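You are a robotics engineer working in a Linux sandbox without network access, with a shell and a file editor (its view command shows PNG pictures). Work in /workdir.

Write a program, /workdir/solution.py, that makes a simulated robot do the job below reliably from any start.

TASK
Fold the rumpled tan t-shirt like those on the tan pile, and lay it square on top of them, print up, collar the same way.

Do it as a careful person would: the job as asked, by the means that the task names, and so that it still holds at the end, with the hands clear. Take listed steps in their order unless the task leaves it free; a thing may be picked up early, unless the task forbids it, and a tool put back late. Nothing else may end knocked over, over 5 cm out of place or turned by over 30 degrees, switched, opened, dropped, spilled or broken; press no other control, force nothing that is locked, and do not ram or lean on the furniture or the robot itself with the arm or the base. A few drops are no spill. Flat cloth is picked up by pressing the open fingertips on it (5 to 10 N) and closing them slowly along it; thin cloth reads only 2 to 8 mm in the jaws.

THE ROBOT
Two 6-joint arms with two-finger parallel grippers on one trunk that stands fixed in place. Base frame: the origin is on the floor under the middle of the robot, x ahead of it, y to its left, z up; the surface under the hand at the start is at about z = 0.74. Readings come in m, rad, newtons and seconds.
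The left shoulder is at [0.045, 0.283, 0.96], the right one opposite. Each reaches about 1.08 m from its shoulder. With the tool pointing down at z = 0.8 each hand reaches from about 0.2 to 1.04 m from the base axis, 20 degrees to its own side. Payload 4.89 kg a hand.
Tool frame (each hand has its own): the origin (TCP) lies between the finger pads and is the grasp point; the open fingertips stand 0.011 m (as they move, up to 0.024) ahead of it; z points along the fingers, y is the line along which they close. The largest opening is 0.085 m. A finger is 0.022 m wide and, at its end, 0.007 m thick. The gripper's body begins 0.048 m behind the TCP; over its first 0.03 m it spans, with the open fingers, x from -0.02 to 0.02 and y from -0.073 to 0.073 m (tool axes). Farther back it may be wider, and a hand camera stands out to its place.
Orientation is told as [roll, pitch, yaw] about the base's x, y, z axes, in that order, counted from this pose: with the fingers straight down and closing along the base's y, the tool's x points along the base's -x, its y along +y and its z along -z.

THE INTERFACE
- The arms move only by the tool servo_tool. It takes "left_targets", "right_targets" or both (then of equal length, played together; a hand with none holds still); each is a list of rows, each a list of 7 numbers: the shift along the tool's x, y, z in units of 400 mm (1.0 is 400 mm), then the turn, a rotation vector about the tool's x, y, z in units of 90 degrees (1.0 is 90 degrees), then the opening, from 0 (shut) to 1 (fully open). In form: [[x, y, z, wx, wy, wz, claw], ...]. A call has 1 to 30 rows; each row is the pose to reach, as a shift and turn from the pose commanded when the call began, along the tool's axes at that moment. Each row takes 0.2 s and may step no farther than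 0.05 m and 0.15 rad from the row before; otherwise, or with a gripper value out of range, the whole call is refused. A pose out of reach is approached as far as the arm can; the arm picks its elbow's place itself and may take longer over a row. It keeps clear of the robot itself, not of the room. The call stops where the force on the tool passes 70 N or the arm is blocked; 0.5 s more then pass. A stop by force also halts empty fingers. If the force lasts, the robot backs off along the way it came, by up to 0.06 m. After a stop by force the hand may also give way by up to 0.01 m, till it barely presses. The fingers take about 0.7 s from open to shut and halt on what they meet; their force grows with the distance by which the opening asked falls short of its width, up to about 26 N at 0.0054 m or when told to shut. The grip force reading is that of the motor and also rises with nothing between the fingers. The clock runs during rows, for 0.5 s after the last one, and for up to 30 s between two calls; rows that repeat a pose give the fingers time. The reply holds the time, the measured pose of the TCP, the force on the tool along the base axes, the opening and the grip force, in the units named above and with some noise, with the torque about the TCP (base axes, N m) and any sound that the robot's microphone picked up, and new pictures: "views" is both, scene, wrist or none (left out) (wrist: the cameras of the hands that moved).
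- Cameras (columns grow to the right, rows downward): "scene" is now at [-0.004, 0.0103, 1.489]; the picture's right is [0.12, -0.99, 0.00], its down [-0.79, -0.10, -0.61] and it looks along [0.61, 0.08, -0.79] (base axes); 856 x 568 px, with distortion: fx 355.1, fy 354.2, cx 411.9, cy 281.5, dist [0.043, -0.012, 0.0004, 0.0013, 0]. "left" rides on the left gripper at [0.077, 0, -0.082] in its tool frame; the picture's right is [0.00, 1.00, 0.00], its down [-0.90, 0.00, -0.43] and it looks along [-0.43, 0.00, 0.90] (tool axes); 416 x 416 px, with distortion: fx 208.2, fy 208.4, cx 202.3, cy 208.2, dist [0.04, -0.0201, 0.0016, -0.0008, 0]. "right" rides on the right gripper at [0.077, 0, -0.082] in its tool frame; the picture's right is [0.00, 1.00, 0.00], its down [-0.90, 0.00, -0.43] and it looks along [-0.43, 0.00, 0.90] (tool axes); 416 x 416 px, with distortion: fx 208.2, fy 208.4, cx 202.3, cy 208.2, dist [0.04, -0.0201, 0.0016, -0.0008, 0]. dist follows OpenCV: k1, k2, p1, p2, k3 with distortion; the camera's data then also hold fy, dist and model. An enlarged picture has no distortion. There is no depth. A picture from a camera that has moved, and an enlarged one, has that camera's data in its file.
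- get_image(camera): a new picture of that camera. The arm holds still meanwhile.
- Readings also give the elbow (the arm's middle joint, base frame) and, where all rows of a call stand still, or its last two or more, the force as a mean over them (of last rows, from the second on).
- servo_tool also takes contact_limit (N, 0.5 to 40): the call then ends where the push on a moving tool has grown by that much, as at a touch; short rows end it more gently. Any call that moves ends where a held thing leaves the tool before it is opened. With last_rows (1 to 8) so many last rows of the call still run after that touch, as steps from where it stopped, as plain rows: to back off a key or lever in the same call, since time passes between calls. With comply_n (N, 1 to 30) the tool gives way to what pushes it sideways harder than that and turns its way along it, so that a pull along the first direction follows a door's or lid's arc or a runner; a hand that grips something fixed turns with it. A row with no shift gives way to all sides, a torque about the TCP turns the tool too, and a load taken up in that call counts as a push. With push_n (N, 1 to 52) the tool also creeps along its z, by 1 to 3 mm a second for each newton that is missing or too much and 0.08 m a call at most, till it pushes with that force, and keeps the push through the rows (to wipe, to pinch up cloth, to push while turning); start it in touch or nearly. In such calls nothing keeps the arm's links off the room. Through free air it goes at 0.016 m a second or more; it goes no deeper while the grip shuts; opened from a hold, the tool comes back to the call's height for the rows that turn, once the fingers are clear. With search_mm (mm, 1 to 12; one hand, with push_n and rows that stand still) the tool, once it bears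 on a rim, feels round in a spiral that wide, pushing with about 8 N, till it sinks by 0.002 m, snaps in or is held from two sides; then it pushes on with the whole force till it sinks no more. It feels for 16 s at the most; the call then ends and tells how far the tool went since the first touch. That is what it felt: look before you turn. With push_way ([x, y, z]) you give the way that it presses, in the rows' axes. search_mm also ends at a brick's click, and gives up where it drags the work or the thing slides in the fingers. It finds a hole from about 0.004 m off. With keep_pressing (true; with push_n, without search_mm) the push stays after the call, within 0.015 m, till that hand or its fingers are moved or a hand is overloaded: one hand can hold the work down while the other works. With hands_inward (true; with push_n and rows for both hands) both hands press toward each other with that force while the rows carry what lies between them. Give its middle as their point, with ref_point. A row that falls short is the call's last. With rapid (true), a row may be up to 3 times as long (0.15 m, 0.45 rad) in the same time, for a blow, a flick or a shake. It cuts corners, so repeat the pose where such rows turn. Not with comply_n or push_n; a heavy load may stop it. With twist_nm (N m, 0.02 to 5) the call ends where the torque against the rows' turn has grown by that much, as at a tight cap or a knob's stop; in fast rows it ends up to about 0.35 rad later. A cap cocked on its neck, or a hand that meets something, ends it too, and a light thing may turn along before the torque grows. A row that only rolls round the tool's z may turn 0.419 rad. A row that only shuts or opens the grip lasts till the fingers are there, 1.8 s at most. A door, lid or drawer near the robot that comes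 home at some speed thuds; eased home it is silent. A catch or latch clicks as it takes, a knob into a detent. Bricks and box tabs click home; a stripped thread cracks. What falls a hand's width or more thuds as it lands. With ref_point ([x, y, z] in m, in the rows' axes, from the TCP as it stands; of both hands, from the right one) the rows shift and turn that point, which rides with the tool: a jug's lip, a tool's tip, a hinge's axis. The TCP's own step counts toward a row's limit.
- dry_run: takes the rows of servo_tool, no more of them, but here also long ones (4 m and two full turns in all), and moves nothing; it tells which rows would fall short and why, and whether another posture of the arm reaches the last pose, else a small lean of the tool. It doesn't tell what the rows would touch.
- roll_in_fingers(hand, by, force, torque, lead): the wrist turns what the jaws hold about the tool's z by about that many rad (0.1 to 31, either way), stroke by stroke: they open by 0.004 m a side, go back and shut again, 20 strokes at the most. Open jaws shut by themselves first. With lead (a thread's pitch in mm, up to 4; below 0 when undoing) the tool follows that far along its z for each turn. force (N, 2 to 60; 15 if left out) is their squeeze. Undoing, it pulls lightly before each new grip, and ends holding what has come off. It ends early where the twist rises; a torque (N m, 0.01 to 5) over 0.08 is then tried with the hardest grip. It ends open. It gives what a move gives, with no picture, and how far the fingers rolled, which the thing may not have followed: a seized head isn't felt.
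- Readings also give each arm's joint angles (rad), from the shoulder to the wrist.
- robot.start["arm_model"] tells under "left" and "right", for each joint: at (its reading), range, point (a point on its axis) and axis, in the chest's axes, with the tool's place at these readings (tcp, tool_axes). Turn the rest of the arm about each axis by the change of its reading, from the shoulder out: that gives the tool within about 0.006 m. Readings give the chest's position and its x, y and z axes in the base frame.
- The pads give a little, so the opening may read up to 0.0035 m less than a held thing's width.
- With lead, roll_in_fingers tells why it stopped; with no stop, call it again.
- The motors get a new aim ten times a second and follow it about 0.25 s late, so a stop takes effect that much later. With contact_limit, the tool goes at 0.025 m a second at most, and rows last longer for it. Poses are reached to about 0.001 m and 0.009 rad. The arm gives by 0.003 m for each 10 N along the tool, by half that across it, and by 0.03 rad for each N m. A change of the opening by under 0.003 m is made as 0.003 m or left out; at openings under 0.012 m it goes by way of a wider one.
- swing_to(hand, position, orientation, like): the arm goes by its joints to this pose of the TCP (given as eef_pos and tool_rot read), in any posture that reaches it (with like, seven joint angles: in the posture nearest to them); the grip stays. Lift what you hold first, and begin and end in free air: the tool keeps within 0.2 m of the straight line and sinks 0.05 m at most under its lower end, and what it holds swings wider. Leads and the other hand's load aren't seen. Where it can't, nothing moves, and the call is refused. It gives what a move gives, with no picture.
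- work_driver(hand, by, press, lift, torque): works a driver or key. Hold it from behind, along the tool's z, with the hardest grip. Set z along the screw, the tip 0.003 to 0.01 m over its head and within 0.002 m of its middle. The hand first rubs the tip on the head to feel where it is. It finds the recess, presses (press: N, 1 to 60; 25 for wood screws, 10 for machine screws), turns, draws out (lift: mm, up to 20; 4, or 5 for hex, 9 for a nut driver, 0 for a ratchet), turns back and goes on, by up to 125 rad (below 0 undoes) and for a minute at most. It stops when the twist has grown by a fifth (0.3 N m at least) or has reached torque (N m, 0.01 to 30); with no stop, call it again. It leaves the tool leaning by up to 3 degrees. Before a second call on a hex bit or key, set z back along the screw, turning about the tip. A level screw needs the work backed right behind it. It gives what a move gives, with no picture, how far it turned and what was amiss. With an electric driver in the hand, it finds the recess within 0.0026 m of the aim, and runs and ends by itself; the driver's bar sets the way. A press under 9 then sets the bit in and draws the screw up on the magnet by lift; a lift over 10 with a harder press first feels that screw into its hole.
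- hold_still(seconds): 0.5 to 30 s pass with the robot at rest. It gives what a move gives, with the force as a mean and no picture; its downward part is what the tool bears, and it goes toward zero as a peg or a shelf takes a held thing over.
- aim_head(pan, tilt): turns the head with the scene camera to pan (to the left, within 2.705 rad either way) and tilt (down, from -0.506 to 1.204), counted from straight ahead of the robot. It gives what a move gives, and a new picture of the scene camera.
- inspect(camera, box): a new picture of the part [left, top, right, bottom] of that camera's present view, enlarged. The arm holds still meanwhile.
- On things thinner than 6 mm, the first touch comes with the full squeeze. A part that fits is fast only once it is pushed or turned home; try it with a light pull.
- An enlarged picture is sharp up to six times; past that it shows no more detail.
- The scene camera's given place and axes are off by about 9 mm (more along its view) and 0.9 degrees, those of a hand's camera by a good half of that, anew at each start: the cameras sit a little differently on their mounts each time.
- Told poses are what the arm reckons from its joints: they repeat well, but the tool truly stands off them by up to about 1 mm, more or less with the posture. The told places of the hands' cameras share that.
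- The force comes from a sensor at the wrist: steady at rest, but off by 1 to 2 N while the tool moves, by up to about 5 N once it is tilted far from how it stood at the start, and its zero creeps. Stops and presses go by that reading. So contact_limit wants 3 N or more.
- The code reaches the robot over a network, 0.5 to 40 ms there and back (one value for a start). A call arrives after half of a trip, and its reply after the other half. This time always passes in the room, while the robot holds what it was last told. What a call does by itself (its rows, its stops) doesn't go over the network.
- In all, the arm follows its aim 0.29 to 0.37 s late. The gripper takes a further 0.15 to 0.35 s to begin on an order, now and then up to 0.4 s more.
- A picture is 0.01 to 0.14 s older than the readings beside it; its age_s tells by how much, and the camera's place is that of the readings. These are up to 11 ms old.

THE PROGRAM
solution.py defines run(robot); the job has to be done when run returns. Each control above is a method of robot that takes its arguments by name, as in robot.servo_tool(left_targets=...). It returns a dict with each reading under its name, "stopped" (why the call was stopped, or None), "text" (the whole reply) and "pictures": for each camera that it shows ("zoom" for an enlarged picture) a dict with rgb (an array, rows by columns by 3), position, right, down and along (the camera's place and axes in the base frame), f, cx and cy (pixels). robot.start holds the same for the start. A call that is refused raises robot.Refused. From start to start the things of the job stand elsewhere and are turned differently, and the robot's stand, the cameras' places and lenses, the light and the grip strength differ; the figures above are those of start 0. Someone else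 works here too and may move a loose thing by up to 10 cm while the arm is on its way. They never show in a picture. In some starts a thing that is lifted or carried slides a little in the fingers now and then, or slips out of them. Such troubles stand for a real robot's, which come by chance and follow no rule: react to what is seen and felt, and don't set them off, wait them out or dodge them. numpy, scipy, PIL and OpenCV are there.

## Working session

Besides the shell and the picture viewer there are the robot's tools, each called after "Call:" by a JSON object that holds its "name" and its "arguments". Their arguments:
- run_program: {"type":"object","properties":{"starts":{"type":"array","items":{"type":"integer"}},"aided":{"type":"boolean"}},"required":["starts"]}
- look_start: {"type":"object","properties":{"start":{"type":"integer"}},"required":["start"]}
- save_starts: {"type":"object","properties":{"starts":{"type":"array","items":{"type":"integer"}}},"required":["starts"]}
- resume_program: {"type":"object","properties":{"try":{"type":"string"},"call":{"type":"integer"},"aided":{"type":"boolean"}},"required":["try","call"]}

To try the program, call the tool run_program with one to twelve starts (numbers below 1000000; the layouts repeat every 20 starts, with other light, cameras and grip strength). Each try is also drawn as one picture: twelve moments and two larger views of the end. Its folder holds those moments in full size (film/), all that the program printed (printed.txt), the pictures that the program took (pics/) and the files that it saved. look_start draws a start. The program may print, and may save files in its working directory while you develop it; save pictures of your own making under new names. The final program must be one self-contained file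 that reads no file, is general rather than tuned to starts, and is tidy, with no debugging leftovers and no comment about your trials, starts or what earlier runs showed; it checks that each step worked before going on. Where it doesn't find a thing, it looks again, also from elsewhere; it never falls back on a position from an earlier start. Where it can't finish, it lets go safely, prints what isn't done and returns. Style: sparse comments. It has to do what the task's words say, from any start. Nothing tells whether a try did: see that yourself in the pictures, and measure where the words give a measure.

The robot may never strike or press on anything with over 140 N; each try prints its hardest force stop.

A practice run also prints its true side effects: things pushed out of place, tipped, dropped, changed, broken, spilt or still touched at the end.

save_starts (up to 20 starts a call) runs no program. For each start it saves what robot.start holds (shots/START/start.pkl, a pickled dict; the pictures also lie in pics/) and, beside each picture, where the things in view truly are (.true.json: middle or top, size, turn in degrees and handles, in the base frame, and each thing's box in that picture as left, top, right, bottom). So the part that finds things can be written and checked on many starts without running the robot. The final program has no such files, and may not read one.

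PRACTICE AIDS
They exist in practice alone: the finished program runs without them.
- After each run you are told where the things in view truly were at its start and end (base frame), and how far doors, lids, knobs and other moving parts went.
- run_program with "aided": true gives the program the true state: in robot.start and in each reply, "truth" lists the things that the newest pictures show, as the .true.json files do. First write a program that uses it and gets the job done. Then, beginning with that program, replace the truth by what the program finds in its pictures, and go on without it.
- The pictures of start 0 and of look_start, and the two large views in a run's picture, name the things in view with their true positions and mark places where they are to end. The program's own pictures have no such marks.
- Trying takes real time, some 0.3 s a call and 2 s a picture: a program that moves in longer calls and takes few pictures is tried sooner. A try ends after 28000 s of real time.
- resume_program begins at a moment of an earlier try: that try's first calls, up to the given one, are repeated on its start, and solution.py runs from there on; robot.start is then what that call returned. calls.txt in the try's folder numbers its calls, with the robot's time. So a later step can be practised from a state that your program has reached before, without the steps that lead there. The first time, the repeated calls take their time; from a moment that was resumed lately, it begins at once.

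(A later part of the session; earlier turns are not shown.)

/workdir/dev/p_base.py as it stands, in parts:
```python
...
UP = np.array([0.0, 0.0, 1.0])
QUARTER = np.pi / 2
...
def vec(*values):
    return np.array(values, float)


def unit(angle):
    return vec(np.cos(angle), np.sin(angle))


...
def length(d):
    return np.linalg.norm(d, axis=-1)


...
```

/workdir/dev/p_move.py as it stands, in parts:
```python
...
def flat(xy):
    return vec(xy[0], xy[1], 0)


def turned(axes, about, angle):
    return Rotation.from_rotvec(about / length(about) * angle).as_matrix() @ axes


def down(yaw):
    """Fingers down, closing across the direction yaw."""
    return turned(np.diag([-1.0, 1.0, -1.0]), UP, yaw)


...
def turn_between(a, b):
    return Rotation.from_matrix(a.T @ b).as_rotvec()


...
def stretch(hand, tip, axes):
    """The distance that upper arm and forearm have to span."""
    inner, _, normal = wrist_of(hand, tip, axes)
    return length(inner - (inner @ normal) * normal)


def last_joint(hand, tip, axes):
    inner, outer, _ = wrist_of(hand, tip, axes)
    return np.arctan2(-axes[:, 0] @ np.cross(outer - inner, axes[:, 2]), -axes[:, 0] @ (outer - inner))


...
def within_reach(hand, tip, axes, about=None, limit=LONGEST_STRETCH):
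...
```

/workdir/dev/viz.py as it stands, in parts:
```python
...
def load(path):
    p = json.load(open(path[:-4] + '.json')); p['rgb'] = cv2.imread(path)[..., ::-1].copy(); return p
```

View /workdir/pics/t.png

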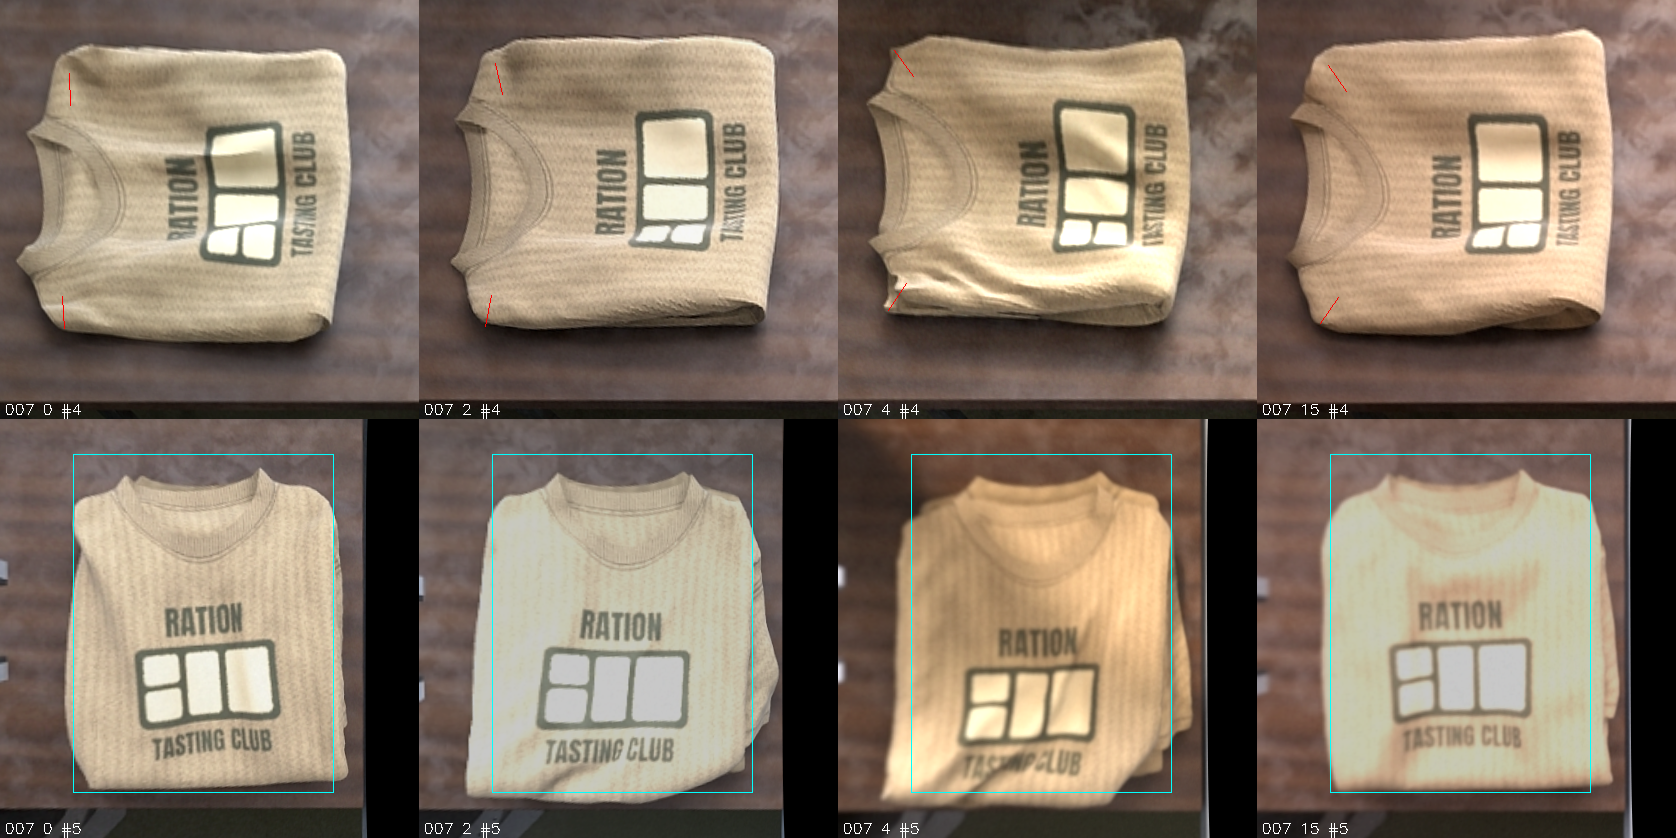

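View /workdir/runs/007_start0/film.png

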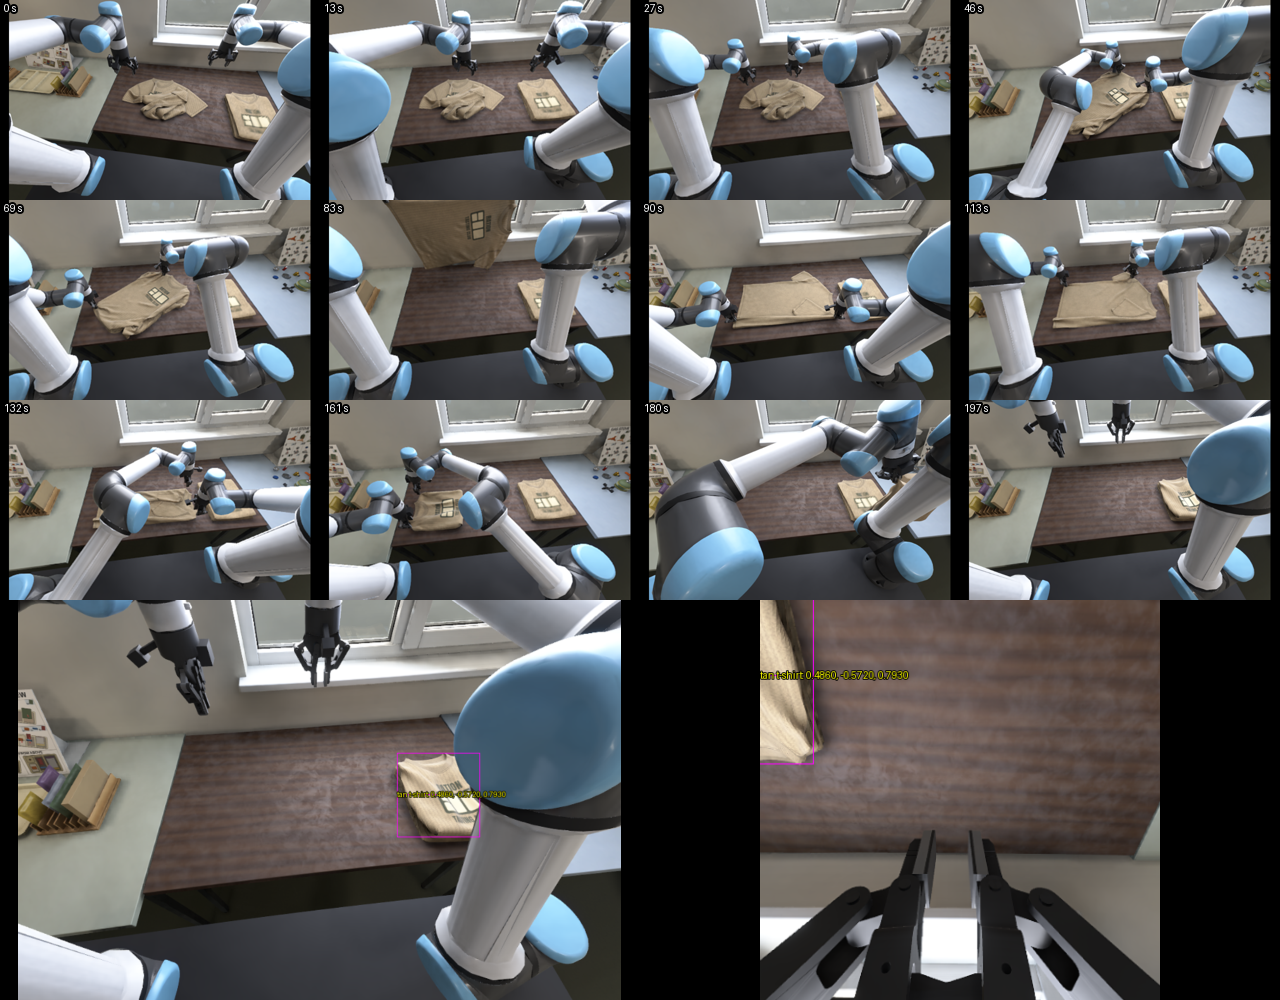

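```bash
cd /workdir; cat runs/007_start0/printed.txt | head -30; python - <<'E'
import pickle, json
for n in (0,15):
    for k in (4,5):
        L=pickle.load(open(f'runs/007_start{n}/look_{k}.pkl','rb'))
        for t in L['truth']:
            if 'tan' in t['name'] or 'shirt' in t['name'] or 'pile' in t['name']: print(n,k,t)
s=pickle.load(open('shots/0/start.pkl','rb'))
print([j['range'] for j in s['arm_model']['left']['joints']] if 'joints' in s['arm_model']['left'] else s['arm_model']['left'])
E
```

```text
0 4 {'name': 'tan t-shirt', 'centre': [0.5, 0.162, 0.754], 'corners': [[0.622, 0.01, 0.774], [0.64, 0.319, 0.757], [0.353, 0.32, 0.763], [0.357, 0.027, 0.757]], 'top_z': 0.791, 'own_corners': [[0.438, 0.33, 0.755], [0.543, 0.309, 0.751], [0.596, 0.109, 0.749], [0.359, 0.139, 0.742]], 'lies_open': 0.29, 'neck': [0.497, 0.344, 0.742]}
0 5 {'name': 'tan t-shirt', 'centre': [0.486, -0.572, 0.793], 'corners': [[0.356, -0.717, 0.815], [0.665, -0.687, 0.787], [0.648, -0.423, 0.794], [0.335, -0.442, 0.798]], 'top_z': 0.827, 'own_corners': [[0.647, -0.501, 0.781], [0.636, -0.6, 0.79], [0.447, -0.678, 0.788], [0.456, -0.455, 0.787]], 'lies_open': 0.29, 'neck': [0.667, -0.552, 0.781]}
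15 4 {'name': 'tan t-shirt', 'centre': [0.506, 0.153, 0.755], 'corners': [[0.365, 0.012, 0.762], [0.654, 0.012, 0.769], [0.652, 0.315, 0.754], [0.363, 0.323, 0.753]], 'top_z': 0.795, 'own_corners': [[0.445, 0.329, 0.748], [0.605, 0.308, 0.753], [0.629, 0.092, 0.766], [0.381, 0.105, 0.749]], 'lies_open': 0.3, 'neck': [0.511, 0.334, 0.744]}
15 5 {'name': 'tan t-shirt', 'centre': [0.483, -0.567, 0.793], 'corners': [[0.35, -0.724, 0.804], [0.651, -0.701, 0.799], [0.657, -0.433, 0.785], [0.339, -0.43, 0.8]], 'top_z': 0.826, 'own_corners': [[0.647, -0.503, 0.781], [0.62, -0.637, 0.786], [0.436, -0.738, 0.782], [0.439, -0.439, 0.787]], 'lies_open': 0.31, 'neck': [0.666, -0.555, 0.781]}
{'at': [0.10838, -0.03019, 0.0, 1.87152, 1.8408, 1.56975, 0.10629], 'range': [[-2.96706, 2.96706], [-1.65806, 1.95477], [0.0, 0.0], [0.03491, 2.86234], [-1.15192, 4.76475], [-2.96706, 2.96706], [-3.05433, 3.05433]], 'point': [[0.06, 0.42, 0.0], [0.0451, 0.2828, 0.0], [0.0451, 0.2828, 0.0], [0.0465, 0.4144, 0.4248], [0.422, 0.3735, 0.32], [0.4083, 0.2473, 0.32], [0.5076, 0.2364, 0.22]], 'axis': [[0.0, 0.0, -1.0], [0.1083, 0.9941, 0.0], [0.0, 0.0, 0.0], [0.1083, 0.9941, 0.0], [-0.1083, -0.9941, 0.0], [0.9941, -0.1083, -0.0005], [0.0006, 0.0009, 1.0]], 'slides': [False, False, False, False, False, False, False], 'tcp': [0.5076, 0.2362, 0.078], 'tool_axes': [[-1.0, 0.0022, 0.0006], [0.0022, 1.0, -0.0009], [-0.0006, -0.0009, -1.0]]}
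```

```bash
cd /workdir; cat > /tmp/r.py <<'E'
exec(open('dev/p_base.py').read()+open('dev/p_move.py').read())
for d in ((0,0),(0,.05),(.05,-.05),(.1,0),(.1,.05),(.1,.1)):
    x=max(.512,.27+d[0]+.18)
    tip=vec(x+.12,.315+d[1],.745)
    print(d, tip.round(3))
    for slant in (-.785,0,.6):
        out=unit(slant)
        for yaw in (QUARTER+slant, QUARTER+slant+np.pi):
            res=[]
            for tilt in (0,.15,.3):
                a=turned(down(yaw), np.cross(UP,flat(out)), tilt)
                b=within_reach('right',tip,a,a[:,1],.783)
                res.append(f"tilt {tilt}: lean {length(turn_between(a,b)):.2f} st {stretch('right',tip,b):.3f} q6 {last_joint('right',tip,b):.2f}")
            print('   ',slant,round(yaw,2),*res,sep=' | ')
E
python /tmp/r.py
```

```text
(0, 0) [0.632 0.315 0.745]
    | -0.785 | 0.79 | tilt 0: lean 0.16 st 0.781 q6 0.02 | tilt 0.15: lean 0.14 st 0.782 q6 0.05 | tilt 0.3: lean 0.14 st 0.779 q6 0.07
    | -0.785 | 3.93 | tilt 0: lean 0.16 st 0.781 q6 -3.12 | tilt 0.15: lean 0.14 st 0.782 q6 -3.10 | tilt 0.3: lean 0.14 st 0.779 q6 -3.07
    | 0 | 1.57 | tilt 0: lean 0.20 st 0.782 q6 0.84 | tilt 0.15: lean 0.32 st 0.783 q6 0.86 | tilt 0.3: lean 0.46 st 0.781 q6 0.87
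    | 0 | 4.71 | tilt 0: lean 0.20 st 0.782 q6 -2.30 | tilt 0.15: lean 0.32 st 0.783 q6 -2.28 | tilt 0.3: lean 0.46 st 0.781 q6 -2.27
    | 0.6 | 2.17 | tilt 0: lean 0.78 st 0.783 q6 1.63 | tilt 0.15: lean 0.80 st 0.812 q6 1.63 | tilt 0.3: lean 0.80 st 0.843 q6 1.63
    | 0.6 | 5.31 | tilt 0: lean 0.78 st 0.783 q6 -1.51 | tilt 0.15: lean 0.80 st 0.812 q6 -1.51 | tilt 0.3: lean 0.80 st 0.843 q6 -1.51
(0, 0.05) [0.632 0.365 0.745]
    | -0.785 | 0.79 | tilt 0: lean 0.34 st 0.780 q6 -0.02 | tilt 0.15: lean 0.30 st 0.783 q6 -0.02 | tilt 0.3: lean 0.30 st 0.779 q6 -0.02
    | -0.785 | 3.93 | tilt 0: lean 0.34 st 0.780 q6 3.12 | tilt 0.15: lean 0.30 st 0.783 q6 3.12 | tilt 0.3: lean 0.30 st 0.779 q6 3.12
    | 0 | 1.57 | tilt 0: lean 0.42 st 0.780 q6 0.81 | tilt 0.15: lean 0.54 st 0.781 q6 0.80 | tilt 0.3: lean 0.66 st 0.782 q6 0.76
    | 0 | 4.71 | tilt 0: lean 0.42 st 0.780 q6 -2.33 | tilt 0.15: lean 0.54 st 0.781 q6 -2.35 | tilt 0.3: lean 0.66 st 0.782 q6 -2.38
    | 0.6 | 2.17 | tilt 0: lean 0.80 st 0.816 q6 1.57 | tilt 0.15: lean 0.80 st 0.844 q6 1.57 | tilt 0.3: lean 0.80 st 0.874 q6 1.57
    | 0.6 | 5.31 | tilt 0: lean 0.80 st 0.816 q6 -1.57 | tilt 0.15: lean 0.80 st 0.844 q6 -1.57 | tilt 0.3: lean 0.80 st 0.874 q6 -1.57
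(0.05, -0.05) [0.632 0.265 0.745]
    | -0.785 | 0.79 | tilt 0: lean 0.02 st 0.778 q6 0.06 | tilt 0.15: lean 0.00 st 0.781 q6 0.11 | tilt 0.3: lean 0.00 st 0.780 q6 0.16
    | -0.785 | 3.93 | tilt 0: lean 0.02 st 0.778 q6 -3.08 | tilt 0.15: lean 0.00 st 0.781 q6 -3.03 | tilt 0.3: lean 0.00 st 0.780 q6 -2.98
    | 0 | 1.57 | tilt 0: lean 0.02 st 0.780 q6 0.85 | tilt 0.15: lean 0.14 st 0.782 q6 0.90 | tilt 0.3: lean 0.28 st 0.782 q6 0.94
    | 0 | 4.71 | tilt 0: lean 0.02 st 0.780 q6 -2.29 | tilt 0.15: lean 0.14 st 0.782 q6 -2.24 | tilt 0.3: lean 0.28 st 0.782 q6 -2.20
    | 0.6 | 2.17 | tilt 0: lean 0.02 st 0.782 q6 1.45 | tilt 0.15: lean 0.74 st 0.783 q6 1.68 | tilt 0.3: lean 0.80 st 0.812 q6 1.69
    | 0.6 | 5.31 | tilt 0: lean 0.02 st 0.782 q6 -1.69 | tilt 0.15: lean 0.74 st 0.783 q6 -1.47 | tilt 0.3: lean 0.80 st 0.812 q6 -1.45
(0.1, 0) [0.67  0.315 0.745]
    | -0.785 | 0.79 | tilt 0: lean 0.26 st 0.781 q6 0.05 | tilt 0.15: lean 0.24 st 0.782 q6 0.06 | tilt 0.3: lean 0.24 st 0.780 q6 0.07
    | -0.785 | 3.93 | tilt 0: lean 0.26 st 0.781 q6 -3.09 | tilt 0.15: lean 0.24 st 0.782 q6 -3.08 | tilt 0.3: lean 0.24 st 0.780 q6 -3.07
    | 0 | 1.57 | tilt 0: lean 0.34 st 0.781 q6 0.88 | tilt 0.15: lean 0.48 st 0.781 q6 0.88 | tilt 0.3: lean 0.62 st 0.781 q6 0.87
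    | 0 | 4.71 | tilt 0: lean 0.34 st 0.781 q6 -2.26 | tilt 0.15: lean 0.48 st 0.781 q6 -2.26 | tilt 0.3: lean 0.62 st 0.781 q6 -2.27
    | 0.6 | 2.17 | tilt 0: lean 0.80 st 0.812 q6 1.67 | tilt 0.15: lean 0.80 st 0.842 q6 1.66 | tilt 0.3: lean 0.80 st 0.873 q6 1.66
    | 0.6 | 5.31 | tilt 0: lean 0.80 st 0.812 q6 -1.47 | tilt 0.15: lean 0.80 st 0.842 q6 -1.48 | tilt 0.3: lean 0.80 st 0.873 q6 -1.49
(0.1, 0.05) [0.67  0.365 0.745]
    | -0.785 | 0.79 | tilt 0: lean 0.44 st 0.782 q6 0.01 | tilt 0.15: lean 0.42 st 0.781 q6 -0.01 | tilt 0.3: lean 0.40 st 0.782 q6 -0.03
    | -0.785 | 3.93 | tilt 0: lean 0.44 st 0.782 q6 -3.13 | tilt 0.15: lean 0.42 st 0.781 q6 3.13 | tilt 0.3: lean 0.40 st 0.782 q6 3.11
    | 0 | 1.57 | tilt 0: lean 0.58 st 0.782 q6 0.83 | tilt 0.15: lean 0.72 st 0.782 q6 0.78 | tilt 0.3: lean 0.80 st 0.790 q6 0.73
    | 0 | 4.71 | tilt 0: lean 0.58 st 0.782 q6 -2.32 | tilt 0.15: lean 0.72 st 0.782 q6 -2.36 | tilt 0.3: lean 0.80 st 0.790 q6 -2.41
    | 0.6 | 2.17 | tilt 0: lean 0.80 st 0.844 q6 1.60 | tilt 0.15: lean 0.80 st 0.873 q6 1.60 | tilt 0.3: lean 0.80 st 0.904 q6 1.60
    | 0.6 | 5.31 | tilt 0: lean 0.80 st 0.844 q6 -1.54 | tilt 0.15: lean 0.80 st 0.873 q6 -1.54 | tilt 0.3: lean 0.80 st 0.904 q6 -1.54
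(0.1, 0.1) [0.67  0.415 0.745]
    | -0.785 | 0.79 | tilt 0: lean 0.70 st 0.783 q6 -0.02 | tilt 0.15: lean 0.66 st 0.783 q6 -0.09 | tilt 0.3: lean 0.64 st 0.782 q6 -0.15
    | -0.785 | 3.93 | tilt 0: lean 0.70 st 0.783 q6 3.12 | tilt 0.15: lean 0.66 st 0.783 q6 3.06 | tilt 0.3: lean 0.64 st 0.782 q6 3.00
    | 0 | 1.57 | tilt 0: lean 0.80 st 0.797 q6 0.73 | tilt 0.15: lean 0.80 st 0.811 q6 0.69 | tilt 0.3: lean 0.80 st 0.826 q6 0.67
    | 0 | 4.71 | tilt 0: lean 0.80 st 0.797 q6 -2.41 | tilt 0.15: lean 0.80 st 0.811 q6 -2.45 | tilt 0.3: lean 0.80 st 0.826 q6 -2.47
    | 0.6 | 2.17 | tilt 0: lean 0.80 st 0.879 q6 1.54 | tilt 0.15: lean 0.80 st 0.907 q6 1.54 | tilt 0.3: lean 0.80 st 0.936 q6 1.54
    | 0.6 | 5.31 | tilt 0: lean 0.80 st 0.879 q6 -1.60 | tilt 0.15: lean 0.80 st 0.907 q6 -1.60 | tilt 0.3: lean 0.80 st 0.936 q6 -1.60
```

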